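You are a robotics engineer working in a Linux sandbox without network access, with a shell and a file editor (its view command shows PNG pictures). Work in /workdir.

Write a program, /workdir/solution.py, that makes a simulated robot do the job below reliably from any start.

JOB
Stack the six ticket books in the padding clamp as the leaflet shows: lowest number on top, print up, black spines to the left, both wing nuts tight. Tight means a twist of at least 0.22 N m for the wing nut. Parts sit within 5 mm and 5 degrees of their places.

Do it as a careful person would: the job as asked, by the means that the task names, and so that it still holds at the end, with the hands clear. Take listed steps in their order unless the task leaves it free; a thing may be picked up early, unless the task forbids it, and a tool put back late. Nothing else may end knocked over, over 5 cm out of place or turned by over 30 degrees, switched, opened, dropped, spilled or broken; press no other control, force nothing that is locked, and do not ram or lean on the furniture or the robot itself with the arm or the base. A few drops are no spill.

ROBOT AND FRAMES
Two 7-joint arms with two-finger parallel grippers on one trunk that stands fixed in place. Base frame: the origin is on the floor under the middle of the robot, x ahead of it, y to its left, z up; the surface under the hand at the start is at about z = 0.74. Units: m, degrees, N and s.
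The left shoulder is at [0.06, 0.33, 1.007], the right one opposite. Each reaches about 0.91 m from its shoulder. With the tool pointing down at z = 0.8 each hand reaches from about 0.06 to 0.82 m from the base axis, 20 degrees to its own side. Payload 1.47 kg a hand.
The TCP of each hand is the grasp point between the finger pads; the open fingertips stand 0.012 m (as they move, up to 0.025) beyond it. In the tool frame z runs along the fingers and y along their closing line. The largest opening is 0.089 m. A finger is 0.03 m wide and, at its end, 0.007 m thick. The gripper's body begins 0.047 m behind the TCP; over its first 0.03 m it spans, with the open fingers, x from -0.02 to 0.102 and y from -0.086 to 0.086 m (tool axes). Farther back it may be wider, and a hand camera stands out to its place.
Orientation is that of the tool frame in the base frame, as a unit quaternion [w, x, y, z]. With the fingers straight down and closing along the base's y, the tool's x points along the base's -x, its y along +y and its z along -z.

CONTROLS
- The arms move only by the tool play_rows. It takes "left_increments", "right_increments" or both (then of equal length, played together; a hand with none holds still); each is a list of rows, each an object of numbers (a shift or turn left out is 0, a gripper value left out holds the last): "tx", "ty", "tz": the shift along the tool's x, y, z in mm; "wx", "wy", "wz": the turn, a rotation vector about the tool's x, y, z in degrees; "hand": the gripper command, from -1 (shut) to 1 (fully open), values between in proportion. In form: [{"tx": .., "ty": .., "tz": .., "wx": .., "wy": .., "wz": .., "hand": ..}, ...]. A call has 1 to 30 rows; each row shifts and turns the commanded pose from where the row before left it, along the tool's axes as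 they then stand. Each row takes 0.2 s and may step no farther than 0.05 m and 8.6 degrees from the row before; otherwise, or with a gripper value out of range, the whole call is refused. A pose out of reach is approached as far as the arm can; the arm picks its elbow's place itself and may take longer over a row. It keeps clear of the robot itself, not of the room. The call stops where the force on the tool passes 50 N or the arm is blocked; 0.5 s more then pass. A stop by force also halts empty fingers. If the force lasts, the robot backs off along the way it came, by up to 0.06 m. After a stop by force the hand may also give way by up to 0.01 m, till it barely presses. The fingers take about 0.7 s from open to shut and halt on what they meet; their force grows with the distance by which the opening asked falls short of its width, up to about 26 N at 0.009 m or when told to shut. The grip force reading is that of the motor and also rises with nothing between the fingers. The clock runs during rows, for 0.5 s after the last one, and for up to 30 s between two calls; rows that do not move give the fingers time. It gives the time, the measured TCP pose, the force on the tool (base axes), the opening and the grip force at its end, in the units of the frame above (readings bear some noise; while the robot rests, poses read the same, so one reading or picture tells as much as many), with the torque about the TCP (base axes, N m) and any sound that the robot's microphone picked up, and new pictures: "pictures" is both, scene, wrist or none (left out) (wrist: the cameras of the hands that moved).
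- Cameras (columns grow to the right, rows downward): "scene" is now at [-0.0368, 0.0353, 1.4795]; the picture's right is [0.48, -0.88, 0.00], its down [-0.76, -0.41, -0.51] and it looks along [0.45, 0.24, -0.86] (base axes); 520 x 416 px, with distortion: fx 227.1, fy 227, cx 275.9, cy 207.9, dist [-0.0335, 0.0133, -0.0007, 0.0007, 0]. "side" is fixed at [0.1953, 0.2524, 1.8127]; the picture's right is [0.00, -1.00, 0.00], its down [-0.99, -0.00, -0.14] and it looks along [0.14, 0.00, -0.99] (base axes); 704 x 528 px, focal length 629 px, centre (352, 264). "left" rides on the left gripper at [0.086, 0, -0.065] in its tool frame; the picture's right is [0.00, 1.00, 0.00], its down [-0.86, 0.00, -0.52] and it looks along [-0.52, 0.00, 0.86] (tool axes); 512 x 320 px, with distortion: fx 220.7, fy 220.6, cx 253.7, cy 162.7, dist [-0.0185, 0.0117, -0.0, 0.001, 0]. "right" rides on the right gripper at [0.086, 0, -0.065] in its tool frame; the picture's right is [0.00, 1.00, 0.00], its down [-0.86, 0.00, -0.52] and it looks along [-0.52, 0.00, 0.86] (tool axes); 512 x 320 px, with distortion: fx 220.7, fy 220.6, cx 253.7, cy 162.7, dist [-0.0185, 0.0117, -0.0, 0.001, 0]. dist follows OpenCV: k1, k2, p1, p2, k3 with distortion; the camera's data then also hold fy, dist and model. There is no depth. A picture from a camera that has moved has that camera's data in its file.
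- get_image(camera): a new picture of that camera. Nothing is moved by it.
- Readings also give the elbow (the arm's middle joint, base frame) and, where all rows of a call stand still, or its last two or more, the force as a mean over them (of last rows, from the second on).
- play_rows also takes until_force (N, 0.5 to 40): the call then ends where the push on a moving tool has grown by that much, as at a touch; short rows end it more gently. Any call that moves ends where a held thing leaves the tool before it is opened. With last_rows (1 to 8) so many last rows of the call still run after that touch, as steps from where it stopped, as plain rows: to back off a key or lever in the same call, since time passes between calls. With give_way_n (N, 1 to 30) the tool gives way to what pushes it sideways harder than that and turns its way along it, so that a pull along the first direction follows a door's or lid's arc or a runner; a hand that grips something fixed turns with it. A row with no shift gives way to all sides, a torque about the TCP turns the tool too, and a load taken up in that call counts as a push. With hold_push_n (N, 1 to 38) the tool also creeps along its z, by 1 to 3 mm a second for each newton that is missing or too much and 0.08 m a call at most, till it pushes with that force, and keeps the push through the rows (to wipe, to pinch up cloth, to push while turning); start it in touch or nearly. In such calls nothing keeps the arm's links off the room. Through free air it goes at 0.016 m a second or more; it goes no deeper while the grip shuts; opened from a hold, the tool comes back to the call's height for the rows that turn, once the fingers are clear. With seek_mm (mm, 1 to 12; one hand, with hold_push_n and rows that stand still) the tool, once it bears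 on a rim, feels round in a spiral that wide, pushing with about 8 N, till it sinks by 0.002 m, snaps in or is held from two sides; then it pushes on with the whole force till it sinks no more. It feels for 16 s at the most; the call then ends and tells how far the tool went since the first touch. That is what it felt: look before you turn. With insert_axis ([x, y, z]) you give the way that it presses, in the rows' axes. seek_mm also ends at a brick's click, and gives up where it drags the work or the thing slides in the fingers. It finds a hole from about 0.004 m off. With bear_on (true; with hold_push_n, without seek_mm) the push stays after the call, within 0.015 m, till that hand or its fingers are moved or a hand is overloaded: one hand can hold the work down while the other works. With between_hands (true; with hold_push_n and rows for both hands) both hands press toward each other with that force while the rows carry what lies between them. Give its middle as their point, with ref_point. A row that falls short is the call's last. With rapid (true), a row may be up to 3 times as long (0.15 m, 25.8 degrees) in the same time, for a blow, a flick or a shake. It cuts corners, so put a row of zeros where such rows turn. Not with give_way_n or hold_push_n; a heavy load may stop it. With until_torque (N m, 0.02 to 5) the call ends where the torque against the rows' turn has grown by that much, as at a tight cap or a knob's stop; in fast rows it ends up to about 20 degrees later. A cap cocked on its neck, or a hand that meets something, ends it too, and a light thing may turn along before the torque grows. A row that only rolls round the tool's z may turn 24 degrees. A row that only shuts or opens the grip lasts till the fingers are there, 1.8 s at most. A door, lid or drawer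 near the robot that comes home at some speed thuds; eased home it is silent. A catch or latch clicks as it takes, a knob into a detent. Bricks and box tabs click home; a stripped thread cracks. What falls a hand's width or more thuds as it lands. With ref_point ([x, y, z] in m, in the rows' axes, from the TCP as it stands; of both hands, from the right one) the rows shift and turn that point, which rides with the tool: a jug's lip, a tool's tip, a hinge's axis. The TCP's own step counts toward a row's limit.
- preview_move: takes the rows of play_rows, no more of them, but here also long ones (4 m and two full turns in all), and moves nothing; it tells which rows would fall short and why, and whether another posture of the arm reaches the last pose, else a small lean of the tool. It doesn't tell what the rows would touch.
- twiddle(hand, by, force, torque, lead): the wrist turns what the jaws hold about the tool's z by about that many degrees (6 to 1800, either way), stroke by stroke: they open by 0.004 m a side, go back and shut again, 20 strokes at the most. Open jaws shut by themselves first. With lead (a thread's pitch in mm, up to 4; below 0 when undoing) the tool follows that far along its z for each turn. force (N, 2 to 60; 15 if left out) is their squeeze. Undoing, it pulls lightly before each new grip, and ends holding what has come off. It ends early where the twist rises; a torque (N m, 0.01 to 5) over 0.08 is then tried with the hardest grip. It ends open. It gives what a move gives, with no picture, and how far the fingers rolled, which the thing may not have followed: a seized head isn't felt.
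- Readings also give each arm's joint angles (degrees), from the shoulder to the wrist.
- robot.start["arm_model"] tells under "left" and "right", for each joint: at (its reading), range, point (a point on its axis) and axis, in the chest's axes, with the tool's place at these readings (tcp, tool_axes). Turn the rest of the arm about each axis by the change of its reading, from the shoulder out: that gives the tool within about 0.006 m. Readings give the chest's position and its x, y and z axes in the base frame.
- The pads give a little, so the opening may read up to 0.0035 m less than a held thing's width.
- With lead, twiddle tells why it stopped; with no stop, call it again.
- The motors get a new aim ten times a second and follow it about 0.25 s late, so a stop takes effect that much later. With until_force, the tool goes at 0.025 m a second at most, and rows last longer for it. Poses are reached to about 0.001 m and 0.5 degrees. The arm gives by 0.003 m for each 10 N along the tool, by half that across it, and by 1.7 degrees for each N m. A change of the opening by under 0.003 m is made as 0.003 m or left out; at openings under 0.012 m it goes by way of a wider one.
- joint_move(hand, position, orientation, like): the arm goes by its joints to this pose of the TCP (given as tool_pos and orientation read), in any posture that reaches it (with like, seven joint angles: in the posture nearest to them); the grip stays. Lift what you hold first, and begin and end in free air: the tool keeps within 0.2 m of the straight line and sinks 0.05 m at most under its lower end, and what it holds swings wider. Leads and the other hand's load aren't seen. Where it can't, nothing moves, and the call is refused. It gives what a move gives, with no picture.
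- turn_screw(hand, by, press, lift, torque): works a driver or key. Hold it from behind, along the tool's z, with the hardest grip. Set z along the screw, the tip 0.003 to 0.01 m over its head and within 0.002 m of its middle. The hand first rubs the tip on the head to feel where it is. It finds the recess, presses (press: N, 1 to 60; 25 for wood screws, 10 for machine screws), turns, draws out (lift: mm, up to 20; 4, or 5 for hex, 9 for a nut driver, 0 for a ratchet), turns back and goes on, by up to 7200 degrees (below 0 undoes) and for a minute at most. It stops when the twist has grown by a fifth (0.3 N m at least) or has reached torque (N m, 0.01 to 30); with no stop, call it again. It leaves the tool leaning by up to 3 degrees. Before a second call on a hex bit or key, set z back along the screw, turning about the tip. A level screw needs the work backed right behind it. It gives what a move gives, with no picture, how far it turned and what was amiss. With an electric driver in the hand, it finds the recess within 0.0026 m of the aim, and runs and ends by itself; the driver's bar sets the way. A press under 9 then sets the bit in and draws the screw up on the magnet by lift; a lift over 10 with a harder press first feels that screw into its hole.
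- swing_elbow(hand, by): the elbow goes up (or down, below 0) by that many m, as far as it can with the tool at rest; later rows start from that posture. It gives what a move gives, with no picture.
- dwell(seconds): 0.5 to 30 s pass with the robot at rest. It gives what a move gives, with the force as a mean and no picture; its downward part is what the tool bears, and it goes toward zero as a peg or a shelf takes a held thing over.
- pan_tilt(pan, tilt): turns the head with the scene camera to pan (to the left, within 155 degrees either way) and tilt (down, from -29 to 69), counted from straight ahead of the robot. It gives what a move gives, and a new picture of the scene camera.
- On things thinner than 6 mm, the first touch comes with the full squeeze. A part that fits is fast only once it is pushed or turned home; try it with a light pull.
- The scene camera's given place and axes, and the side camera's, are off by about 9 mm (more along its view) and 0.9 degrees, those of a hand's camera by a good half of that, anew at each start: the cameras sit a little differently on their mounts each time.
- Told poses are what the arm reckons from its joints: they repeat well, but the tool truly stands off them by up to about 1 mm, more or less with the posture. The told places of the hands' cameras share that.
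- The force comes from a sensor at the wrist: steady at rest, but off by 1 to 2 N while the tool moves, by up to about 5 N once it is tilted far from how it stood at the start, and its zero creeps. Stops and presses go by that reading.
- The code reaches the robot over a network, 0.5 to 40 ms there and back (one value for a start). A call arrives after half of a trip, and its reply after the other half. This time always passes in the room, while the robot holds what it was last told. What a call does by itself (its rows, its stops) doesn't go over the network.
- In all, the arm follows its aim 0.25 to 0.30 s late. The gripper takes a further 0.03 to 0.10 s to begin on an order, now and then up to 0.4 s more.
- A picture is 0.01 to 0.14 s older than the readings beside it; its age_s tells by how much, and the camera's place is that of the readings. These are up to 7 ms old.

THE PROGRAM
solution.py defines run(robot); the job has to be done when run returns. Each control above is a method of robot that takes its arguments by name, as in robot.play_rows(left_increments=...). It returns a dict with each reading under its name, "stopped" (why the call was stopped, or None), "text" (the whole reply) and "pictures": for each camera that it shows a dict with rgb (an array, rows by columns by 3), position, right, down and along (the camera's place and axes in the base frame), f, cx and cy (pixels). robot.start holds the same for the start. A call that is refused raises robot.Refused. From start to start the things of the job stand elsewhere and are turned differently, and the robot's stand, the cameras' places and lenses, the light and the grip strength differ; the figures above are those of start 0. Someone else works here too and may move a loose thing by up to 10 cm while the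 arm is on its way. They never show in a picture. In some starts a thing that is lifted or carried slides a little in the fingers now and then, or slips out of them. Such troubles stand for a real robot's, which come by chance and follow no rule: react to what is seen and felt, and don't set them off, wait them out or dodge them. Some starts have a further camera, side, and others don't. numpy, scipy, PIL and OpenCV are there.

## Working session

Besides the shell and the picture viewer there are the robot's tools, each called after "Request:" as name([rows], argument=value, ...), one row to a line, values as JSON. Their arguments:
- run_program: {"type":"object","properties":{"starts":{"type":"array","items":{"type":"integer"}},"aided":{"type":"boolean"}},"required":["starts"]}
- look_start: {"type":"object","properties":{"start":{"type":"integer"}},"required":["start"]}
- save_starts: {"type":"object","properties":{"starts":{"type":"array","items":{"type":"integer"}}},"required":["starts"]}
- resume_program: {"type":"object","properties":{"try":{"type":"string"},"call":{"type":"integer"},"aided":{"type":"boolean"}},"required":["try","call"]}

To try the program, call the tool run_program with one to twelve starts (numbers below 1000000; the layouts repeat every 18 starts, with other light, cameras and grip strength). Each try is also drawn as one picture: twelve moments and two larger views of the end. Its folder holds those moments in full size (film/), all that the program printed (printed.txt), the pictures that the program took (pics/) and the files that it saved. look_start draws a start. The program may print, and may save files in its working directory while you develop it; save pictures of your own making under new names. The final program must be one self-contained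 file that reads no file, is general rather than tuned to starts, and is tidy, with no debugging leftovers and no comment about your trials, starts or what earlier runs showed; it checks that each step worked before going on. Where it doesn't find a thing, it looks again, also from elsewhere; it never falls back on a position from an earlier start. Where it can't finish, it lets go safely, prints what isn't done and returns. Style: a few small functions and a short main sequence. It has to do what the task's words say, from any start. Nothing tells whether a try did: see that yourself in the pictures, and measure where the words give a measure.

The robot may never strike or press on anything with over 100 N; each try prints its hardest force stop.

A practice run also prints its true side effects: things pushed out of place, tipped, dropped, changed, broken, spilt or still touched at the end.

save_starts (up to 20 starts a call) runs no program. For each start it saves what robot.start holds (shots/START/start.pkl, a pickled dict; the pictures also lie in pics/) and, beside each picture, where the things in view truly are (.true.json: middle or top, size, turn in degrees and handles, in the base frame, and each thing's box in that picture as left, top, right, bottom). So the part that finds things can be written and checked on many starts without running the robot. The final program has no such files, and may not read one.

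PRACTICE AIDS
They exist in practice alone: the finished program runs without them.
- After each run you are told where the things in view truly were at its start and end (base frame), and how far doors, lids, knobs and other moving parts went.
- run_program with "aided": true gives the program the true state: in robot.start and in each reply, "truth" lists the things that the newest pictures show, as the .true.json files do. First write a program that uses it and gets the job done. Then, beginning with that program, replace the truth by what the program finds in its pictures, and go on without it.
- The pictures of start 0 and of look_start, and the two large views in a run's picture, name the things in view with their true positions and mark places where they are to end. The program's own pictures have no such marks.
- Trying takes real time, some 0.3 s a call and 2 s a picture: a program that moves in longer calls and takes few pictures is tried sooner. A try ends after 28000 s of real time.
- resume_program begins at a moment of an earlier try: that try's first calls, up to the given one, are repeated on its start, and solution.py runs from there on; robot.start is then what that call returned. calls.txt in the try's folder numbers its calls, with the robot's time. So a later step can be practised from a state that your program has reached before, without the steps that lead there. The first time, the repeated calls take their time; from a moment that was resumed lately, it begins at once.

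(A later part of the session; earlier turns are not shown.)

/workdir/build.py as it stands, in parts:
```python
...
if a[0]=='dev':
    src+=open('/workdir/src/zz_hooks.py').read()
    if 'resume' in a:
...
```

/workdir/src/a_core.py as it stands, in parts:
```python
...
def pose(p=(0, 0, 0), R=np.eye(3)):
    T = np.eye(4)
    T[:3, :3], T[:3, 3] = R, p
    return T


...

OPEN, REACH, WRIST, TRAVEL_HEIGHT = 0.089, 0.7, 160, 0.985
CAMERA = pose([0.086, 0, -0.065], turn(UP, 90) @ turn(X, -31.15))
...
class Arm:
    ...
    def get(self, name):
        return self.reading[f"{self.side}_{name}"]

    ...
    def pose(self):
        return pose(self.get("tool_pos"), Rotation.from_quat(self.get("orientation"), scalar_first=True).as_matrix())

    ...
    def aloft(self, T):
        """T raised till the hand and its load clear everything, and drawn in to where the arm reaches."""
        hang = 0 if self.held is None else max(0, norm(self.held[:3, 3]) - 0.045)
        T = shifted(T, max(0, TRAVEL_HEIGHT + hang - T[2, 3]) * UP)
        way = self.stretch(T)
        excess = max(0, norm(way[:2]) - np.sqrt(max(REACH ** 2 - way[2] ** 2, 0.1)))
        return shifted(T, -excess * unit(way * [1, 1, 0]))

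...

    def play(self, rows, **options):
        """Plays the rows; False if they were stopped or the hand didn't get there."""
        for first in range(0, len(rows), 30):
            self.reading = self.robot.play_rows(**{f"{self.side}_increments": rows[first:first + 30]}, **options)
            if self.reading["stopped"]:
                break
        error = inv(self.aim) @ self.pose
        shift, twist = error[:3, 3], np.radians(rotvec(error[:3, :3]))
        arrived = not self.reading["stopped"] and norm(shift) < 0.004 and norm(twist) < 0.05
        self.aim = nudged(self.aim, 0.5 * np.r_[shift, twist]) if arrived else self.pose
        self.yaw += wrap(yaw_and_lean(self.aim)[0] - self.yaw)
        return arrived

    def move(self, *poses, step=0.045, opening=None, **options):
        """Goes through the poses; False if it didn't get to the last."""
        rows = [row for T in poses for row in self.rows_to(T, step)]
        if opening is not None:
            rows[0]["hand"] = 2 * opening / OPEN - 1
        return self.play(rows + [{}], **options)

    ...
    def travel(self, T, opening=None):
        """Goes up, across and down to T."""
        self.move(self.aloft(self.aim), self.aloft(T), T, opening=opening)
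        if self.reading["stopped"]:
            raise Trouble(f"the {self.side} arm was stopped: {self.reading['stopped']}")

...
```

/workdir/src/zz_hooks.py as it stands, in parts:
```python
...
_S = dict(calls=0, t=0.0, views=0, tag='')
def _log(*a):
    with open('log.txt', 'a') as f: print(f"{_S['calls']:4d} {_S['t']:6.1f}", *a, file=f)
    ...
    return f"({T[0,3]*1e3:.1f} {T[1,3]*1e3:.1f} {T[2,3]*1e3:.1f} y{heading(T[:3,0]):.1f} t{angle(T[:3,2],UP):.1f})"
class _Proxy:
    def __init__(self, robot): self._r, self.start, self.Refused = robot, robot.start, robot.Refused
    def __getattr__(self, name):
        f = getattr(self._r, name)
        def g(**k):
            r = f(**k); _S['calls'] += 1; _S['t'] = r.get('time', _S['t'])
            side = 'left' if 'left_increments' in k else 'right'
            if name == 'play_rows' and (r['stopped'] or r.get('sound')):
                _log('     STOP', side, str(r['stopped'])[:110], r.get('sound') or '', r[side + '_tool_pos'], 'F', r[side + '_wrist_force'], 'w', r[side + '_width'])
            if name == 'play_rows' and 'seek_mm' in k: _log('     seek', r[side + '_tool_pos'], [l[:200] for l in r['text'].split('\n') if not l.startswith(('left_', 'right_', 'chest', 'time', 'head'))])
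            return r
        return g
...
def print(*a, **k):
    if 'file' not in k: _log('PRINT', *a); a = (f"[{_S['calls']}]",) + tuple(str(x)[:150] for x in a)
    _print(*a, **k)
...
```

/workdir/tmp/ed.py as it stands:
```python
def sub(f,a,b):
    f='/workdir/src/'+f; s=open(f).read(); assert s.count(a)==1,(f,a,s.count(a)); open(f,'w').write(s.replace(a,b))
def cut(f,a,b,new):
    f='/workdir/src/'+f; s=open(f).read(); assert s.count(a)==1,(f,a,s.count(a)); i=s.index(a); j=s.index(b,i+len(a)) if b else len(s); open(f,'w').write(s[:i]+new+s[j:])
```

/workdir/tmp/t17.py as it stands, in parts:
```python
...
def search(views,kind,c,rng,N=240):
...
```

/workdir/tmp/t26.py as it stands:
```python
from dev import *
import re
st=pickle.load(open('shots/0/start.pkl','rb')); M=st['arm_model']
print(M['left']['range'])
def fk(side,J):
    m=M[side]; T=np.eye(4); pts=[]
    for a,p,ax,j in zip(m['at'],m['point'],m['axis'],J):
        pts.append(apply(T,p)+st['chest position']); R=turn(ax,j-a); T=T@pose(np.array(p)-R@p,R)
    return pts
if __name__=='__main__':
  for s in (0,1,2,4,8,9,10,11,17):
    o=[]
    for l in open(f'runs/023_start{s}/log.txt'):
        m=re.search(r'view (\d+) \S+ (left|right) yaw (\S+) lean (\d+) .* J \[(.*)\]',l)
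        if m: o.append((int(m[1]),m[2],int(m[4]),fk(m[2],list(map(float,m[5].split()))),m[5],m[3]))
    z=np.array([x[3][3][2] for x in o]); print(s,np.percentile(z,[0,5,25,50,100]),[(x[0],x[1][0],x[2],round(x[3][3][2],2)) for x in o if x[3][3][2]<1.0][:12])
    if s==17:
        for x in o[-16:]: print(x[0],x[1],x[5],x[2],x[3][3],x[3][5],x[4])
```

Request:
run_program(starts=[17,13,3])

```text
start 17: the program ran to its end; ended at 246 s after 89 calls; force stops 0; side effects: none; picture: runs/026_start17/film.png
truly, at the start (base frame, m): corner guide middle [0.573, -0.103, 0.819], turned -90.0 degrees; corner guide middle [0.573, -0.173, 0.819], turned -90.0 degrees; orange ticket book middle [0.303, 0.262, 0.759], turned -95.0 degrees; blue ticket book middle [0.423, -0.132, 0.76], turned 82.0 degrees; green ticket book middle [0.501, 0.33, 0.76], turned -90.0 degrees; pink ticket book middle [0.393, 0.312, 0.76], turned -101.0 degrees; yellow ticket book middle [0.344, -0.15, 0.76], turned -90.0 degrees; white ticket book middle [0.58, 0.33, 0.76], turned -90.0 degrees; pressing board middle [0.501, -0.15, 0.758], turned -90.0 degrees; pressing board middle [0.52, 0.09, 0.758], turned -90.0 degrees; top bar middle [0.581, 0.09, 0.758], turned -90.0 degrees; steel collar middle [0.497, 0.475, 0.756], turned -173.0 degrees; steel collar middle [0.451, -0.294, 0.756], turned -87.0 degrees; wing nut middle [0.368, 0.502, 0.749], turned -11.0 degrees; wing nut middle [0.385, -0.321, 0.748], turned 6.0 degrees; padding clamp base middle [0.417, 0.09, 0.839], turned -90.0 degrees
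truly, at the end (base frame, m): corner guide middle [0.573, -0.103, 0.819], turned -90.0 degrees; corner guide middle [0.573, -0.173, 0.819], turned -90.0 degrees; orange ticket book middle [0.303, 0.262, 0.759], turned -95.0 degrees; blue ticket book middle [0.423, -0.132, 0.76], turned 82.0 degrees; green ticket book middle [0.501, 0.33, 0.76], turned -90.0 degrees; pink ticket book middle [0.393, 0.312, 0.76], turned -101.0 degrees; yellow ticket book middle [0.344, -0.15, 0.76], turned -90.0 degrees; white ticket book middle [0.58, 0.33, 0.76], turned -90.0 degrees; pressing board middle [0.501, -0.15, 0.758], turned -90.0 degrees; pressing board middle [0.52, 0.09, 0.758], turned -90.0 degrees; top bar middle [0.581, 0.09, 0.758], turned -90.0 degrees; steel collar middle [0.497, 0.475, 0.756], turned -173.0 degrees; steel collar middle [0.451, -0.294, 0.756], turned -87.0 degrees; wing nut middle [0.368, 0.502, 0.749], turned -11.0 degrees; wing nut middle [0.385, -0.321, 0.748], turned 6.0 degrees
sim 246s calls 89 views 9 real 150s cpu 4s

start 13: the program ran to its end; ended at 224 s after 83 calls; force stops 0; side effects: none; picture: runs/026_start13/film.png
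truly, at the start (base frame, m): corner guide middle [0.572, 0.098, 0.819], turned -90.0 degrees; corner guide middle [0.572, 0.028, 0.819], turned -90.0 degrees; orange ticket book middle [0.344, 0.53, 0.76], turned -90.0 degrees; blue ticket book middle [0.474, 0.075, 0.76], turned -9.0 degrees; green ticket book middle [0.501, 0.53, 0.76], turned -90.0 degrees; pink ticket book middle [0.422, 0.53, 0.76], turned -90.0 degrees; yellow ticket book middle [0.344, 0.05, 0.76], turned -90.0 degrees; white ticket book middle [0.58, 0.53, 0.76], turned -90.0 degrees; pressing board middle [0.579, -0.088, 0.758], turned 165.0 degrees; pressing board middle [0.52, 0.29, 0.758], turned -90.0 degrees; top bar middle [0.581, 0.29, 0.758], turned -90.0 degrees; steel collar middle [0.615, 0.635, 0.756], turned -136.0 degrees; steel collar middle [0.329, -0.072, 0.756], turned 83.0 degrees; wing nut middle [0.414, 0.658, 0.763], turned -154.0 degrees; wing nut middle [0.423, -0.079, 0.763], turned 77.0 degrees; padding clamp base middle [0.417, 0.29, 0.839], turned -90.0 degrees
truly, at the end (base frame, m): corner guide middle [0.572, 0.098, 0.819], turned -90.0 degrees; corner guide middle [0.573, 0.028, 0.819], turned -90.0 degrees; orange ticket book middle [0.344, 0.53, 0.76], turned -90.0 degrees; blue ticket book middle [0.474, 0.075, 0.76], turned -9.0 degrees; green ticket book middle [0.501, 0.53, 0.76], turned -90.0 degrees; pink ticket book middle [0.422, 0.53, 0.76], turned -90.0 degrees; yellow ticket book middle [0.344, 0.05, 0.76], turned -90.0 degrees; white ticket book middle [0.58, 0.53, 0.76], turned -90.0 degrees; pressing board middle [0.579, -0.088, 0.758], turned 165.0 degrees; pressing board middle [0.52, 0.29, 0.758], turned -90.0 degrees; top bar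 middle [0.581, 0.29, 0.758], turned -90.0 degrees; steel collar middle [0.615, 0.635, 0.756], turned -136.0 degrees; steel collar middle [0.329, -0.072, 0.756], turned 83.0 degrees; wing nut middle [0.414, 0.658, 0.763], turned -154.0 degrees; wing nut middle [0.423, -0.079, 0.763], turned 77.0 degrees; padding clamp base middle [0.417, 0.29, 0.839], turned -90.0 degrees
sim 224s calls 83 views 9 real 134s cpu 4s

start 3: the program ran to its end; ended at 238 s after 90 calls; force stops 0; side effects: none; picture: runs/026_start3/film.png
truly, at the start (base frame, m): corner guide middle [0.573, -0.002, 0.819], turned -90.0 degrees; corner guide middle [0.573, -0.072, 0.819], turned -90.0 degrees; orange ticket book middle [0.344, 0.43, 0.76], turned -90.0 degrees; blue ticket book middle [0.422, -0.05, 0.76], turned -90.0 degrees; green ticket book middle [0.501, 0.43, 0.76], turned -90.0 degrees; pink ticket book middle [0.422, 0.43, 0.76], turned -90.0 degrees; yellow ticket book middle [0.344, -0.05, 0.76], turned -90.0 degrees; white ticket book middle [0.58, 0.43, 0.76], turned -90.0 degrees; pressing board middle [0.501, -0.05, 0.758], turned -90.0 degrees; pressing board middle [0.52, 0.19, 0.758], turned -90.0 degrees; top bar middle [0.581, 0.19, 0.758], turned -90.0 degrees; steel collar middle [0.306, 0.585, 0.752], turned -139.0 degrees; steel collar middle [0.507, -0.206, 0.751], turned 38.0 degrees; wing nut middle [0.462, 0.6, 0.749], turned 178.0 degrees; wing nut middle [0.464, -0.156, 0.763], turned -85.0 degrees; padding clamp base middle [0.417, 0.19, 0.839], turned -90.0 degrees
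truly, at the end (base frame, m): corner guide middle [0.573, -0.002, 0.819], turned -90.0 degrees; corner guide middle [0.573, -0.072, 0.819], turned -90.0 degrees; orange ticket book middle [0.344, 0.43, 0.76], turned -90.0 degrees; blue ticket book middle [0.422, -0.05, 0.76], turned -90.0 degrees; green ticket book middle [0.501, 0.43, 0.76], turned -90.0 degrees; pink ticket book middle [0.422, 0.43, 0.76], turned -90.0 degrees; yellow ticket book middle [0.344, -0.05, 0.76], turned -90.0 degrees; white ticket book middle [0.58, 0.43, 0.76], turned -90.0 degrees; pressing board middle [0.501, -0.05, 0.758], turned -90.0 degrees; pressing board middle [0.52, 0.19, 0.758], turned -90.0 degrees; top bar middle [0.581, 0.19, 0.758], turned -90.0 degrees; steel collar middle [0.306, 0.585, 0.752], turned -139.0 degrees; steel collar middle [0.507, -0.206, 0.751], turned 38.0 degrees; wing nut middle [0.462, 0.6, 0.749], turned 178.0 degrees; wing nut middle [0.464, -0.156, 0.763], turned -85.0 degrees
sim 238s calls 90 views 10 real 142s cpu 5s
```

```bash
cd /workdir && grep range runs/026_start17/log.txt | cut -c1-300; for s in 17 13 3; do echo start $s; grep -v "view \|calib\|range\|vertical\|back" runs/026_start$s/log.txt | cut -c13- | sed 's/   */ /g' | cut -c1-170 | grep -v "reach low True"; done
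```

```text
  22   62.8 range [[-175.0, 175.0], [-116.0, 118.0], [-175.0, 175.0], [-3.0, 181.0], [-175.0, 175.0], [-95.0, 178.0], [-175.0, 175.0]]
start 17
 yaw 0 lean 90 right True err 2 0 elbow [ 11 -30 130] J [-120 -1 146 147 -151 61 166] eff 0.04 tw -29
 yaw 45 lean 90 right True err 1 0 elbow [ 14 -27 129] J [-115 -13 114 144 134 77 -150] eff 0.02 tw 49
 yaw -45 lean 90 right True err 1 0 elbow [ 1 -4 103] J [-70 -84 95 127 -16 30 106] eff 0.00 tw -89
 yaw 90 lean 90 right True err 1 0 elbow [ 27 -28 121] J [-157 -39 137 107 97 117 -139] eff 0.01 tw 101
 yaw -90 lean 90 right True err 0 0 elbow [18 -6 95] J [-104 -102 79 69 15 99 84] eff 0.22 tw -128
 yaw 0 lean 90 left True err 1 0 elbow [ 17 13 120] J [ 62 40 -4 92 -110 66 137] eff 0.02 tw 62
 cannot reach left (581.5 -179.6 862.0 y45.0 t90.0)
try left 45 90 reach low False
 STOP left stopped in row 13 (left hand): the arm was blocked; the commanded pose is now the measured one [0.5752, -0.1796, 0.9915] F [-0.3, 0.0, 0.0] w 0.0196
 the left arm was stopped: stopped in row 13 (left hand): the arm was blocked; the commanded pose is now the measured one left False err 20 6 elbow [ 16 10 117] J [ 74 49
 cannot reach left (581.5 -179.6 862.0 y90.0 t90.0)
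try left 90 90 reach low False
 yaw -90 lean 90 left True err 1 0 elbow [35 38 96] J [-20 99 91 97 -17 14 -82] eff 0.03 tw -64
L60 yaw 0 dy 0.22 left True err 1 0 elbow [ 8 34 130] J [ 28 -8 -19 167 14 -40 -9] eff 0.17 tw 5
L60 yaw 0 dy -0.22 left True err 0 0 elbow [ 19 23 125] J [ 26 26 36 107 -93 59 117] eff 0.01 tw 62
L60 yaw 90 dy 0.22 left True err 1 0 elbow [ 22 33 126] J [-14 24 47 110 -61 102 142] eff 0.01 tw 117
L60 yaw -90 dy 0.22 left True err 1 0 elbow [ 17 39 128] J [ -38 14 17 116 50 84 -132] eff 0.01 tw -113
L60 yaw -90 dy -0.22 left True err 1 0 elbow [ 30 40 117] J [-27 54 76 115 8 13 -74] eff 0.01 tw -62
L60 yaw 0 dy 0.22 right True err 1 0 elbow [ 8 -3 100] J [-83 -93 79 56 54 55 54] eff 0.49 tw -69
L60 yaw 0 dy -0.22 right True err 2 0 elbow [ -7 -8 110] J [-52 -70 91 142 116 18 -42] eff 0.04 tw -40
L60 yaw 90 dy 0.22 right True err 1 0 elbow [ 15 -8 114] J [-100 -57 123 76 113 63 -96] eff 0.09 tw 47
L60 yaw 90 dy -0.22 right True err 0 0 elbow [ 16 -23 127] J [-113 -24 107 123 81 89 -132] eff 0.00 tw 92
L60 yaw -90 dy -0.22 right True err 1 0 elbow [13 -4 99] J [-94 -97 73 79 38 106 81] eff 0.13 tw -132
start 13
 yaw 0 lean 90 right True err 1 0 elbow [-1 -4 99] J [-66 -91 101 127 36 -16 60] eff 0.00 tw -52
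 yaw 45 lean 90 right True err 0 0 elbow [ 14 -22 127] J [-111 -18 140 131 162 59 -159] eff 0.01 tw 18
 yaw -45 lean 90 right True err 1 0 elbow [ 5 -3 98] J [-78 -95 90 85 4 62 90] eff 0.09 tw -102
 yaw 90 lean 90 right True err 1 0 elbow [ 23 -22 122] J [-141 -34 148 108 110 95 -136] eff 0.01 tw 79
 cannot reach right (580.2 19.7 862.0 y-90.0 t90.0)
try right -90 90 reach low False
 yaw 0 lean 90 left True err 1 0 elbow [ 16 25 128] J [ 33 16 13 130 -131 69 152] eff 0.01 tw 49
 yaw 45 lean 90 left True err 1 0 elbow [ 18 13 119] J [ 60 41 -6 91 -80 95 132] eff 0.04 tw 100
 STOP left stopped in row 14 (left hand): the arm was blocked (forearm on something outside); the commanded pose is now t [0.5802, 0.0219, 0.9917] F [0.3, 0.1, -0.2] w 0.
 ed in row 14 (left hand): the arm was blocked (forearm on something outside); the commanded pose is now the measured one left False err 20 3 elbow [ 31 49 104] J [-42 83
 cannot reach left (580.2 19.7 862.0 y90.0 t90.0)
try left 90 90 reach low False
 yaw -90 lean 90 left True err 0 0 elbow [ 27 47 116] J [ -44 54 67 111 62 48 -133] eff 0.01 tw -83
L60 yaw 0 dy 0.22 left True err 2 0 elbow [ 5 34 130] J [ -9 -11 -15 144 118 22 -135] eff 0.05 tw -37
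L60 yaw 0 dy -0.22 left True err 1 0 elbow [ 8 29 130] J [ -12 -5 48 138 -104 29 129] eff 0.02 tw 47
L60 yaw 90 dy 0.22 left True err 0 0 elbow [ 15 34 129] J [-14 8 17 124 -68 73 130] eff 0.00 tw 95
L60 yaw 90 dy -0.22 left True err 1 0 elbow [ 26 16 116] J [ 36 51 24 59 -54 124 141] eff 0.30 tw 136
L60 yaw -90 dy 0.22 left True err 0 0 elbow [ 20 49 122] J [ -53 35 15 85 36 102 -134] eff 0.09 tw -131
L60 yaw -90 dy -0.22 left True err 1 0 elbow [ 16 34 129] J [ -26 11 38 124 68 58 -124] eff 0.00 tw -85
L60 yaw 0 dy -0.22 right True err 1 0 elbow [ -5 -8 112] J [-56 -66 100 123 48 11 29] eff 0.00 tw -59
L60 yaw 90 dy -0.22 right True err 1 0 elbow [ 15 -22 127] J [-117 -20 140 115 90 61 -121] eff 0.00 tw 68
start 3
 yaw 0 lean 90 right True err 1 0 elbow [ 2 -4 104] J [108 80 -74 141 32 -36 59] eff 0.01 tw -43
 yaw 45 lean 90 right True err 0 0 elbow [ 14 -27 129] J [ 61 11 -46 140 148 66 -157] eff 0.02 tw 33
 yaw -45 lean 90 right True err 0 0 elbow [ 1 -4 101] J [110 88 -85 110 -5 45 97] eff 0.01 tw -96
 yaw 90 lean 90 right True err 1 0 elbow [ 25 -29 123] J [ 19 31 -22 110 97 99 -139] eff 0.01 tw 90
 cannot reach right (580.4 -80.8 862.0 y-90.0 t90.0)
try right -90 90 reach low False
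 yaw 0 lean 90 left True err 1 0 elbow [-1 4 97] J [114 97 -85 118 24 -4 74] eff 0.00 tw 57
 yaw 45 lean 90 left True err 0 0 elbow [ 10 4 102] J [ 93 86 -80 64 -10 75 98] eff 0.39 tw 105
 yaw -45 lean 90 left True err 1 0 elbow [ 15 21 126] J [ 62 21 -27 123 169 54 -164] eff 0.01 tw -11
 cannot reach left (580.4 -80.8 862.0 y90.0 t90.0)
try left 90 90 reach low False
 yaw -90 lean 90 left True err 1 0 elbow [ 25 26 122] J [ 19 33 0 103 104 77 -138] eff 0.01 tw -73
L60 yaw 0 dy 0.22 left True err 1 0 elbow [ 8 35 130] J [ 8 -5 -32 163 -31 -40 10] eff 0.13 tw -18
L60 yaw 0 dy -0.22 left True err 1 0 elbow [ -2 12 120] J [124 49 -86 133 -20 1 80] eff 0.01 tw 56
L60 yaw 90 dy 0.22 left True err 1 0 elbow [ 15 24 128] J [ 67 18 -56 122 -47 71 126] eff 0.01 tw 107
L60 yaw -90 dy 0.22 left True err 1 0 elbow [ 9 61 109] J [ 86 -73 -92 106 -13 78 -90] eff 0.03 tw -123
L60 yaw -90 dy -0.22 left True err 1 0 elbow [ 28 50 112] J [131 -67 -95 124 -25 21 -56] eff 0.00 tw -72
L60 yaw 0 dy -0.22 right True err 1 0 elbow [ 10 -29 130] J [ 48 1 -6 134 -100 36 126] eff 0.01 tw -51
L60 yaw 90 dy 0.22 right True err 1 0 elbow [ 25 -11 106] J [ 43 70 30 39 25 30 -65] eff 0.88 tw 41
L60 yaw 90 dy -0.22 right True err 1 0 elbow [ 16 -31 129] J [ 4 10 12 122 74 58 -124] eff 0.00 tw 80
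L60 yaw -90 dy -0.22 right True err 0 0 elbow [ 23 -10 111] J [ 56 60 -15 42 -31 121 128] eff 0.73 tw -138
```

```bash
cd /workdir && grep -E "view (12[0-9]|13[0-9]|14[0-4]) " runs/025_start17/log.txt | grep left | sed 's/   */ /g' | cut -c1-140; cat > tmp/t34.py <<'E'
from t26 import *
import re,glob
rows=[]
for f in glob.glob('runs/025_start*/log.txt'):
    for l in open(f):
        m=re.search(r'view (\d+) (\S+) (left|right) yaw (\S+) lean (\d+) .* J \[(.*)\]',l)
        if m:
            e=fk(m[3],list(map(float,m[6].split())))[3]; rows.append((e[2],abs(e[1]),f[9:16],m[1],m[2][:22],m[3],m[4],m[5],m[6],e.round(2)))
rows.sort(key=lambda r:r[0]); print(len(rows),np.percentile([r[0] for r in rows],[1,5,25,50]))
for r in rows[:14]: print(*r[2:])
print(); rows.sort(key=lambda r:-r[1])
for r in rows[:6]: print(*r[2:])
E
python tmp/t34.py
```

```text
 428 921.0 view 120 overviews/find left yaw -0 lean 28 [ 334.6 87.9 1135. ] J [-12 -55 39 129 23 71 19]
 430 924.9 view 121 views_around/spot_small left yaw 30 lean 0 [401.8 510.1 926. ] J [-36 -13 8 138 2 55 0]
 432 929.7 view 122 views_around/spot_small left yaw -90 lean 0 [378.6 501.4 864. ] J [ -19 -12 -10 148 -3 44 -116]
 435 938.3 view 123 views_around/spot_small left yaw 150 lean 0 [394.1 488.1 835.7] J [-58 -7 33 148 6 38 120]
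 438 946.7 view 124 take/install left yaw 98 lean 30 [377. 541. 819.7] J [-54 11 8 131 26 60 35]
 447 970.2 view 125 overviews/find left yaw 0 lean 28 [ 334.9 89.4 1135.5] J [-70 47 148 126 -50 93 82]
 469 1025.2 view 130 overviews/find left yaw -0 lean 28 [ 333.7 88.1 1136.3] J [-71 46 149 125 -50 92 82]
 471 1029.9 view 131 views_around/spot_small left yaw 90 lean 0 [544.9 294.2 926.7] J [-71 43 91 114 -45 72 126]
 473 1036.2 view 132 views_around/spot_small left yaw -90 lean 0 [544. 272.4 863.7] J [-64 78 98 115 -75 92 -37]
 475 1040.7 view 133 views_around/spot_small left yaw -0 lean 0 [526.8 268.2 836.7] J [-66 64 89 121 -68 77 52]
 478 1050.0 view 134 take/install left yaw 89 lean 30 [543.7 301. 830.9] J [-79 65 81 120 -42 56 111]
 488 1079.6 view 135 overviews/find left yaw 0 lean 28 [ 346.4 308.1 1075.7] J [-109 80 153 149 -52 92 53]
 490 1084.2 view 136 views_around/spot_small left yaw 90 lean 0 [549.9 292.1 926.3] J [-69 33 84 114 -36 67 120]
 492 1090.5 view 137 views_around/spot_small left yaw -90 lean 0 [549.6 269.9 863.8] J [-63 71 95 114 -70 86 -38]
 494 1095.0 view 138 views_around/spot_small left yaw -0 lean 0 [532.6 265.2 836.3] J [-64 55 84 120 -61 69 48]
 497 1104.6 view 139 take/install left yaw 88 lean 30 [545.1 300.9 831.8] J [-76 55 76 120 -31 51 103]
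 507 1134.2 view 140 overviews/find left yaw 0 lean 28 [ 348.3 309.7 1075.6] J [-115 77 153 150 -48 86 49]
 509 1138.9 view 141 views_around/spot_small left yaw 90 lean 0 [547.3 292.4 927.2] J [-65 19 75 116 -22 61 110]
 511 1145.1 view 142 views_around/spot_small left yaw -90 lean 0 [547.4 269.7 862.8] J [-64 60 89 116 -63 77 -42]
 513 1149.6 view 143 views_around/spot_small left yaw 0 lean 0 [530. 265.6 835.9] J [-62 41 77 122 -49 58 42]
 516 1159.0 view 144 take/install left yaw 90 lean 30 [543.2 301.1 831.9] J [-72 42 69 123 -12 45 91]
[[-175.0, 175.0], [-116.0, 118.0], [-175.0, 175.0], [-3.0, 181.0], [-175.0, 175.0], [-95.0, 178.0], [-175.0, 175.0]]
1576 [1.05 1.13 1.21 1.27]
start15 54 views_around/spot_slab left -60 15 -123  100  110  134  -72  101  -46 [-0.06  0.6   0.97]
start12 112 overviews/find left 0 28   57 -105  -30  142  -59  111   22 [-0.08  0.59  0.98]
start21 89 views_around/spot_smal right -0 0 122 -92 -78 124 -85 101  67 [ 0.26 -0.55  1.01]
start15 52 take/install left -90 0 -102   92  104  139  -81  100  -53 [0.05 0.63 1.01]
start15 44 views_around/spot_slab left -60 15 -101   92  106  124  -74   92  -34 [0.05 0.63 1.01]
start7/ 131 tighten left -0 0   98   96 -137  122   66  133  -32 [0.05 0.03 1.01]
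start7/ 129 tighten left -0 0   99   95 -136  122   66  131  -31 [0.05 0.03 1.02]
start12 98 views_around/spot_smal left -90 0  57 -90 -74 127 -80 103 -85 [-0.06  0.6   1.02]
start7/ 125 tighten left 0 0   99   94 -136  122   66  130  -30 [0.05 0.03 1.02]
start17 127 views_around/spot_smal right 120 0 -91  90 110 146 -73 101 -63 [ 0.1  -0.62  1.03]
start15 46 take/install left -90 0 -88  86 100 124 -81  96 -54 [0.12 0.62 1.04]
start12 129 overviews/find left -0 28 -64 -93  20 141  48 109 -37 [-0.05  0.06  1.04]
start12 130 overviews/find left 90 28 -99 -90  49  99  53 116  53 [0.14 0.05 1.04]
start7/ 94 views_around/spot_smal left -5 27  118   92 -159  138   47  109  -39 [-0.06  0.06  1.05]

start15 44 views_around/spot_slab left -60 15 -101   92  106  124  -74   92  -34 [0.05 0.63 1.01]
start15 52 take/install left -90 0 -102   92  104  139  -81  100  -53 [0.05 0.63 1.01]
start17 127 views_around/spot_smal right 120 0 -91  90 110 146 -73 101 -63 [ 0.1  -0.62  1.03]
start15 46 take/install left -90 0 -88  86 100 124 -81  96 -54 [0.12 0.62 1.04]
start12 98 views_around/spot_smal left -90 0  57 -90 -74 127 -80 103 -85 [-0.06  0.6   1.02]
start17 135 overviews/find left 0 28 -109   80  153  149  -52   92   53 [-0.01  0.6   1.1 ]
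```

```bash
cd /workdir && cat > tmp/e1.py <<'E'
from ed import *
cut('a_core.py','    def play(self, rows, **options):','        error = inv(self.aim) @ self.pose','''    def play(self, rows, batch=30, **options):
        """Plays the rows; False if they were stopped or the hand didn't get there. Aloft, it keeps the elbow up."""
        for first in range(0, len(rows), batch):
            self.reading = self.robot.play_rows(**{f"{self.side}_increments": rows[first:first + batch]}, **options)
            if self.reading["stopped"]:
                break
            if self.get("elbow")[2] < ELBOW_HEIGHT and self.pose[2, 3] > TRAVEL_HEIGHT - 0.01:
                self.reading = self.robot.swing_elbow(hand=self.side, by=0.2)
''')
sub('a_core.py','OPEN, REACH, WRIST, TRAVEL_HEIGHT = 0.089, 0.7, 160, 0.985','OPEN, REACH, WRIST, TRAVEL_HEIGHT, ELBOW_HEIGHT = 0.089, 0.7, 160, 0.985, 1.16')
sub('a_core.py','self.move(self.aloft(self.aim), self.aloft(T), T, opening=opening)','self.move(self.aloft(self.aim), self.aloft(T), T, opening=opening, batch=10)')
sub('zz_hooks.py','''            r = f(**k); _S['calls'] += 1;''','''            before = _S.get('last'); r = f(**k); _S['last'] = {q: w for q, w in r.items() if q.endswith(('elbow', 'tool_pos'))}
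            if name == 'swing_elbow': h = k['hand']; _log('     swing', h, before[h + '_elbow'], '->', r[h + '_elbow'], 'tool moved', np.subtract(r[h + '_tool_pos'], before[h + '_tool_pos']) * 1e3, r['stopped'], 'J', np.round(r[h + '_joint angles']).astype(int), 'dt %.1f' % (r['time'] - _S['t']))
            if name == 'get_image' and r.get('truth'): _truth(r['truth'])
            _S['calls'] += 1;''')
sub('zz_hooks.py','class _Proxy:','''def _truth(things):
    news = []
    for t in things:
        row = np.r_[np.multiply(t['centre'], 1e3), t['yaw'], t['tilt']].round().astype(int); known = _S.setdefault('truth', {}).setdefault(t['name'], [])
        if not any((row == k).all() for k in known): news.append(t['name'].split()[0] + '(' + ' '.join(map(str, row)) + ')'); known.append(row)
    if news: _log('   TRUTH', ' '.join(news))
class _Proxy:''')
sub('zz_hooks.py',"""r[side + '_wrist_force'], 'w', r[side + '_width'])""","""r[side + '_wrist_force'], 'w', r[side + '_width'], *(('elbow', r[side + '_elbow']) if 'blocked' in str(r['stopped']) else ()))""")
E
python tmp/e1.py && python build.py dev extra tmp/ex_lean.py
```

```text
1148 lines
```

Request:
run_program(starts=[17,3])

```text
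start 17: the program ran to its end; ended at 301 s after 155 calls; force stops 0; side effects: none; picture: runs/027_start17/film.png
truly, at the start (base frame, m): corner guide middle [0.573, -0.103, 0.819], turned -90.0 degrees; corner guide middle [0.573, -0.173, 0.819], turned -90.0 degrees; orange ticket book middle [0.303, 0.262, 0.759], turned -95.0 degrees; blue ticket book middle [0.423, -0.132, 0.76], turned 82.0 degrees; green ticket book middle [0.501, 0.33, 0.76], turned -90.0 degrees; pink ticket book middle [0.393, 0.312, 0.76], turned -101.0 degrees; yellow ticket book middle [0.344, -0.15, 0.76], turned -90.0 degrees; white ticket book middle [0.58, 0.33, 0.76], turned -90.0 degrees; pressing board middle [0.501, -0.15, 0.758], turned -90.0 degrees; pressing board middle [0.52, 0.09, 0.758], turned -90.0 degrees; top bar middle [0.581, 0.09, 0.758], turned -90.0 degrees; steel collar middle [0.497, 0.475, 0.756], turned -173.0 degrees; steel collar middle [0.451, -0.294, 0.756], turned -87.0 degrees; wing nut middle [0.368, 0.502, 0.749], turned -11.0 degrees; wing nut middle [0.385, -0.321, 0.748], turned 6.0 degrees; padding clamp base middle [0.417, 0.09, 0.839], turned -90.0 degrees
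truly, at the end (base frame, m): corner guide middle [0.573, -0.103, 0.819], turned -90.0 degrees; corner guide middle [0.573, -0.173, 0.819], turned -90.0 degrees; orange ticket book middle [0.303, 0.262, 0.759], turned -95.0 degrees; blue ticket book middle [0.423, -0.132, 0.76], turned 82.0 degrees; green ticket book middle [0.501, 0.33, 0.76], turned -90.0 degrees; pink ticket book middle [0.393, 0.312, 0.76], turned -101.0 degrees; yellow ticket book middle [0.344, -0.15, 0.76], turned -90.0 degrees; white ticket book middle [0.58, 0.33, 0.76], turned -90.0 degrees; pressing board middle [0.501, -0.15, 0.758], turned -90.0 degrees; pressing board middle [0.52, 0.09, 0.758], turned -90.0 degrees; top bar middle [0.581, 0.09, 0.758], turned -90.0 degrees; steel collar middle [0.497, 0.475, 0.756], turned -173.0 degrees; steel collar middle [0.451, -0.294, 0.756], turned -87.0 degrees; wing nut middle [0.368, 0.502, 0.749], turned -11.0 degrees; wing nut middle [0.385, -0.321, 0.748], turned 6.0 degrees
sim 301s calls 155 views 9 real 173s cpu 3s

start 3: the program ran to its end; ended at 274 s after 141 calls; force stops 0; side effects: none; picture: runs/027_start3/film.png
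truly, at the start (base frame, m): corner guide middle [0.573, -0.002, 0.819], turned -90.0 degrees; corner guide middle [0.573, -0.072, 0.819], turned -90.0 degrees; orange ticket book middle [0.344, 0.43, 0.76], turned -90.0 degrees; blue ticket book middle [0.422, -0.05, 0.76], turned -90.0 degrees; green ticket book middle [0.501, 0.43, 0.76], turned -90.0 degrees; pink ticket book middle [0.422, 0.43, 0.76], turned -90.0 degrees; yellow ticket book middle [0.344, -0.05, 0.76], turned -90.0 degrees; white ticket book middle [0.58, 0.43, 0.76], turned -90.0 degrees; pressing board middle [0.501, -0.05, 0.758], turned -90.0 degrees; pressing board middle [0.52, 0.19, 0.758], turned -90.0 degrees; top bar middle [0.581, 0.19, 0.758], turned -90.0 degrees; steel collar middle [0.306, 0.585, 0.752], turned -139.0 degrees; steel collar middle [0.507, -0.206, 0.751], turned 38.0 degrees; wing nut middle [0.462, 0.6, 0.749], turned 178.0 degrees; wing nut middle [0.464, -0.156, 0.763], turned -85.0 degrees; padding clamp base middle [0.417, 0.19, 0.839], turned -90.0 degrees
truly, at the end (base frame, m): corner guide middle [0.573, -0.002, 0.819], turned -90.0 degrees; corner guide middle [0.573, -0.072, 0.819], turned -90.0 degrees; orange ticket book middle [0.344, 0.43, 0.76], turned -90.0 degrees; blue ticket book middle [0.422, -0.05, 0.76], turned -90.0 degrees; green ticket book middle [0.501, 0.43, 0.76], turned -90.0 degrees; pink ticket book middle [0.422, 0.43, 0.76], turned -90.0 degrees; yellow ticket book middle [0.344, -0.05, 0.76], turned -90.0 degrees; white ticket book middle [0.58, 0.43, 0.76], turned -90.0 degrees; pressing board middle [0.501, -0.05, 0.758], turned -90.0 degrees; pressing board middle [0.52, 0.19, 0.758], turned -90.0 degrees; top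 bar middle [0.581, 0.19, 0.758], turned -90.0 degrees; steel collar middle [0.306, 0.585, 0.752], turned -139.0 degrees; steel collar middle [0.507, -0.206, 0.751], turned 38.0 degrees; wing nut middle [0.462, 0.6, 0.749], turned 178.0 degrees; wing nut middle [0.464, -0.156, 0.763], turned -85.0 degrees
sim 274s calls 141 views 9 real 154s cpu 3s
```

```bash
cd /workdir && for s in 17 3; do echo start $s; grep -v "view \|calib\|range\|vertical\|back\|reach" runs/027_start$s/log.txt | cut -c13- | sed 's/   */ /g; s/tool moved/d/' | cut -c1-150 | head -34; done
```

```text
start 17
 swing right [-0.2231, -0.2569, 1.0631] -> [-0.093, -0.4731, 1.2189] d [0.3 0.5 0.8] None J [ 46 -55 11 160 -20 56 63] dt 1.7
 yaw 0 lean 90 right True err 0 0 elbow [ 8 -4 106] J [-84 -76 105 150 20 -56 66] eff 0.04 tw -29
 yaw 45 lean 90 right True err 1 0 elbow [ 14 -36 129] J [ -42 8 42 142 129 65 -160] eff 0.02 tw 49
 yaw -45 lean 90 right True err 1 0 elbow [ 22 -26 125] J [ 14 26 32 120 -99 100 142] eff 0.00 tw -88
 swing right [0.197, -0.564, 1.1299] -> [0.2089, -0.3959, 1.256] d [-0.2 0.3 0.3] None J [ -32 24 28 108 64 78 -128] dt 1.8
 yaw 90 lean 90 right True err 0 0 elbow [ 24 -43 123] J [ -35 34 29 108 72 86 -136] eff 0.01 tw 101
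 yaw -90 lean 90 right True err 1 0 elbow [ 26 -14 112] J [ 45 57 -8 64 -62 121 126] eff 0.22 tw -128
 swing left [0.2628, 0.138, 1.1109] -> [0.263, 0.1389, 1.1111] d [0.1 0.2 0.4] None J [ 40 60 19 25 -16 97 48] dt 0.8
 yaw 0 lean 90 left True err 1 0 elbow [ 16 13 120] J [ 64 40 -7 92 -109 65 137] eff 0.02 tw 62
 swing left [0.2499, 0.1239, 1.108] -> [0.2499, 0.1239, 1.108] d [ 0.1 0.1 -0.3] None J [ 44 60 19 24 -28 88 51] dt 0.9
 swing left [0.2609, 0.1312, 1.1002] -> [0.2621, 0.14, 1.1149] d [-0.2 0. -1.2] None J [ 39 60 25 26 -22 97 4] dt 1.0
 swing left [0.2621, 0.14, 1.1149] -> [0.2621, 0.14, 1.1149] d [-0.1 0. 0. ] None J [ 39 60 25 26 -22 97 4] dt 1.1
 STOP left stopped in row 3 (left hand): the arm was blocked (hand on something outside); the commanded pose is now the m [0.5798, -0.1756, 0.9871] F 
 topped in row 3 (left hand): the arm was blocked (hand on something outside); the commanded pose is now the measured one left False err 16 8 elbow [ 
 swing left [0.2623, 0.133, 1.1021] -> [0.2641, 0.141, 1.112] d [1.1 0.1 0.7] None J [ 36 61 36 25 -31 98 -39] dt 0.9
 swing left [0.343, 0.3829, 1.0819] -> [0.2441, 0.2451, 1.225] d [ 1.6 0.7 -1.3] None J [ 21 33 14 92 89 50 -122] dt 2.4
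 yaw -90 lean 90 left True err 1 0 elbow [ 28 25 119] J [ 16 42 18 90 102 60 -138] eff 0.03 tw -64
 swing left [0.2738, 0.146, 1.1021] -> [0.2709, 0.147, 1.1091] d [ 0. 0.3 -0.3] None J [ 43 60 -10 24 20 87 -51] dt 0.9
L60 yaw 0 dy 0.22 left True err 1 0 elbow [ 7 29 130] J [-40 -10 42 167 -3 -40 9] eff 0.17 tw 5
L60 yaw 0 dy -0.22 left True err 1 0 elbow [ 10 17 125] J [ 88 26 -38 108 -70 34 114] eff 0.01 tw 62
L60 yaw 90 dy 0.22 left True err 1 0 elbow [ 17 24 127] J [ 48 18 -24 112 -46 86 132] eff 0.01 tw 117
L60 yaw -90 dy 0.22 left True err 1 0 elbow [ 19 33 127] J [ 14 18 -40 114 60 95 -139] eff 0.01 tw -113
L60 yaw -90 dy -0.22 left True err 1 0 elbow [ 19 25 126] J [ 31 21 4 108 82 45 -117] eff 0.01 tw -62
 swing right [0.2251, -0.1053, 1.11] -> [0.2249, -0.105, 1.111] d [-0.3 -0.1 1.2] None J [ 50 60 21 24 -18 97 58] dt 0.9
 swing right [0.225, -0.1031, 1.1071] -> [0.225, -0.1041, 1.107] d [ 0. -0.1 0.2] None J [ 50 61 20 23 -18 97 58] dt 1.1
L60 yaw 0 dy 0.22 right True err 1 0 elbow [ 16 -8 113] J [ 70 55 -6 56 -61 58 97] eff 0.50 tw -69
L60 yaw 0 dy -0.22 right True err 1 0 elbow [ 5 -30 130] J [ -8 -10 35 143 -115 21 136] eff 0.04 tw -40
 swing right [0.2239, -0.101, 1.1029] -> [0.226, -0.1058, 1.111] d [ 0.2 -0.3 0.5] None J [ 49 60 26 25 -22 97 -30] dt 0.9
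L60 yaw 90 dy 0.22 right True err 1 0 elbow [ 32 -23 113] J [ 11 61 59 81 -2 15 -58] eff 0.09 tw 47
L60 yaw 90 dy -0.22 right True err 1 0 elbow [ 15 -34 129] J [ -18 8 20 125 66 67 -127] eff 0.00 tw 92
L60 yaw -90 dy -0.22 right True err 0 0 elbow [ 24 -20 120] J [ 32 39 17 78 -48 113 141] eff 0.13 tw -132
start 3
 yaw 0 lean 90 right True err 1 0 elbow [ 2 -4 105] J [107 79 -74 141 32 -37 58] eff 0.01 tw -43
 yaw 45 lean 90 right True err 1 0 elbow [ 14 -27 129] J [ 62 11 -47 140 148 66 -156] eff 0.02 tw 33
 swing right [0.0179, -0.0471, 1.0901] -> [0.1249, -0.1621, 1.244] d [ 0.2 -0.1 0.9] None J [ 79 29 -37 105 -63 71 124] dt 1.9
 yaw -45 lean 90 right True err 0 0 elbow [ 13 -12 121] J [ 81 39 -37 104 -71 78 134] eff 0.01 tw -96
 yaw 90 lean 90 right True err 1 0 elbow [ 25 -34 124] J [ -4 29 5 110 89 88 -139] eff 0.01 tw 90
 swing left [0.0021, 0.0581, 1.1141] -> [0.1219, 0.183, 1.2591] d [ 0. -0.5 0.4] None J [ 77 23 -32 110 -98 40 132] dt 2.5
 yaw 0 lean 90 left True err 1 0 elbow [ 12 15 124] J [ 81 31 -33 112 -112 55 150] eff 0.00 tw 57
 swing left [0.149, 0.0779, 1.1381] -> [0.16, 0.084, 1.1421] d [-0.1 -0.1 -0.3] None J [ 73 54 -26 62 -52 87 112] dt 1.0
 yaw 45 lean 90 left True err 1 0 elbow [ 15 6 110] J [ 76 63 -30 61 -59 91 117] eff 0.39 tw 105
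 STOP left stopped in row 3 (left hand): the arm was blocked (forearm on something outside); the commanded pose is now th [0.5807, -0.0828, 0.9923] F 
 ped in row 3 (left hand): the arm was blocked (forearm on something outside); the commanded pose is now the measured one left False err 20 10 elbow [
 yaw -90 lean 90 left True err 1 0 elbow [ 32 44 111] J [ -33 66 74 105 57 32 -131] eff 0.01 tw -73
L60 yaw 0 dy 0.22 left True err 1 0 elbow [ 5 46 127] J [ 63 -28 -72 165 12 -36 -36] eff 0.13 tw -18
L60 yaw 0 dy -0.22 left True err 1 0 elbow [ 13 27 129] J [ 29 9 20 125 -94 43 122] eff 0.01 tw 56
L60 yaw 90 dy 0.22 left True err 0 0 elbow [ 17 32 128] J [ 0 11 16 120 -60 83 134] eff 0.01 tw 107
L60 yaw -90 dy 0.22 left True err 1 0 elbow [ 20 42 126] J [ -31 22 -2 103 47 96 -137] eff 0.03 tw -123
L60 yaw -90 dy -0.22 left True err 0 0 elbow [ 19 32 128] J [ -11 16 38 119 72 46 -120] eff 0.00 tw -72
L60 yaw 0 dy -0.22 right True err 1 0 elbow [ 10 -29 130] J [ 21 1 21 134 -100 36 126] eff 0.01 tw -51
 swing right [0.206, -0.086, 1.0951] -> [0.211, -0.0971, 1.115] d [ 0.3 -0.3 -0.1] None J [ 52 59 26 26 -22 97 -26] dt 0.9
L60 yaw 90 dy 0.22 right True err 1 0 elbow [ 27 -12 105] J [ 36 75 53 40 -8 28 -52] eff 0.88 tw 41
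L60 yaw 90 dy -0.22 right True err 0 0 elbow [ 17 -33 128] J [ -16 12 33 123 71 54 -123] eff 0.00 tw 80
L60 yaw -90 dy -0.22 right True err 1 0 elbow [ 24 -11 111] J [ 51 59 -2 42 -40 123 132] eff 0.72 tw -138
```

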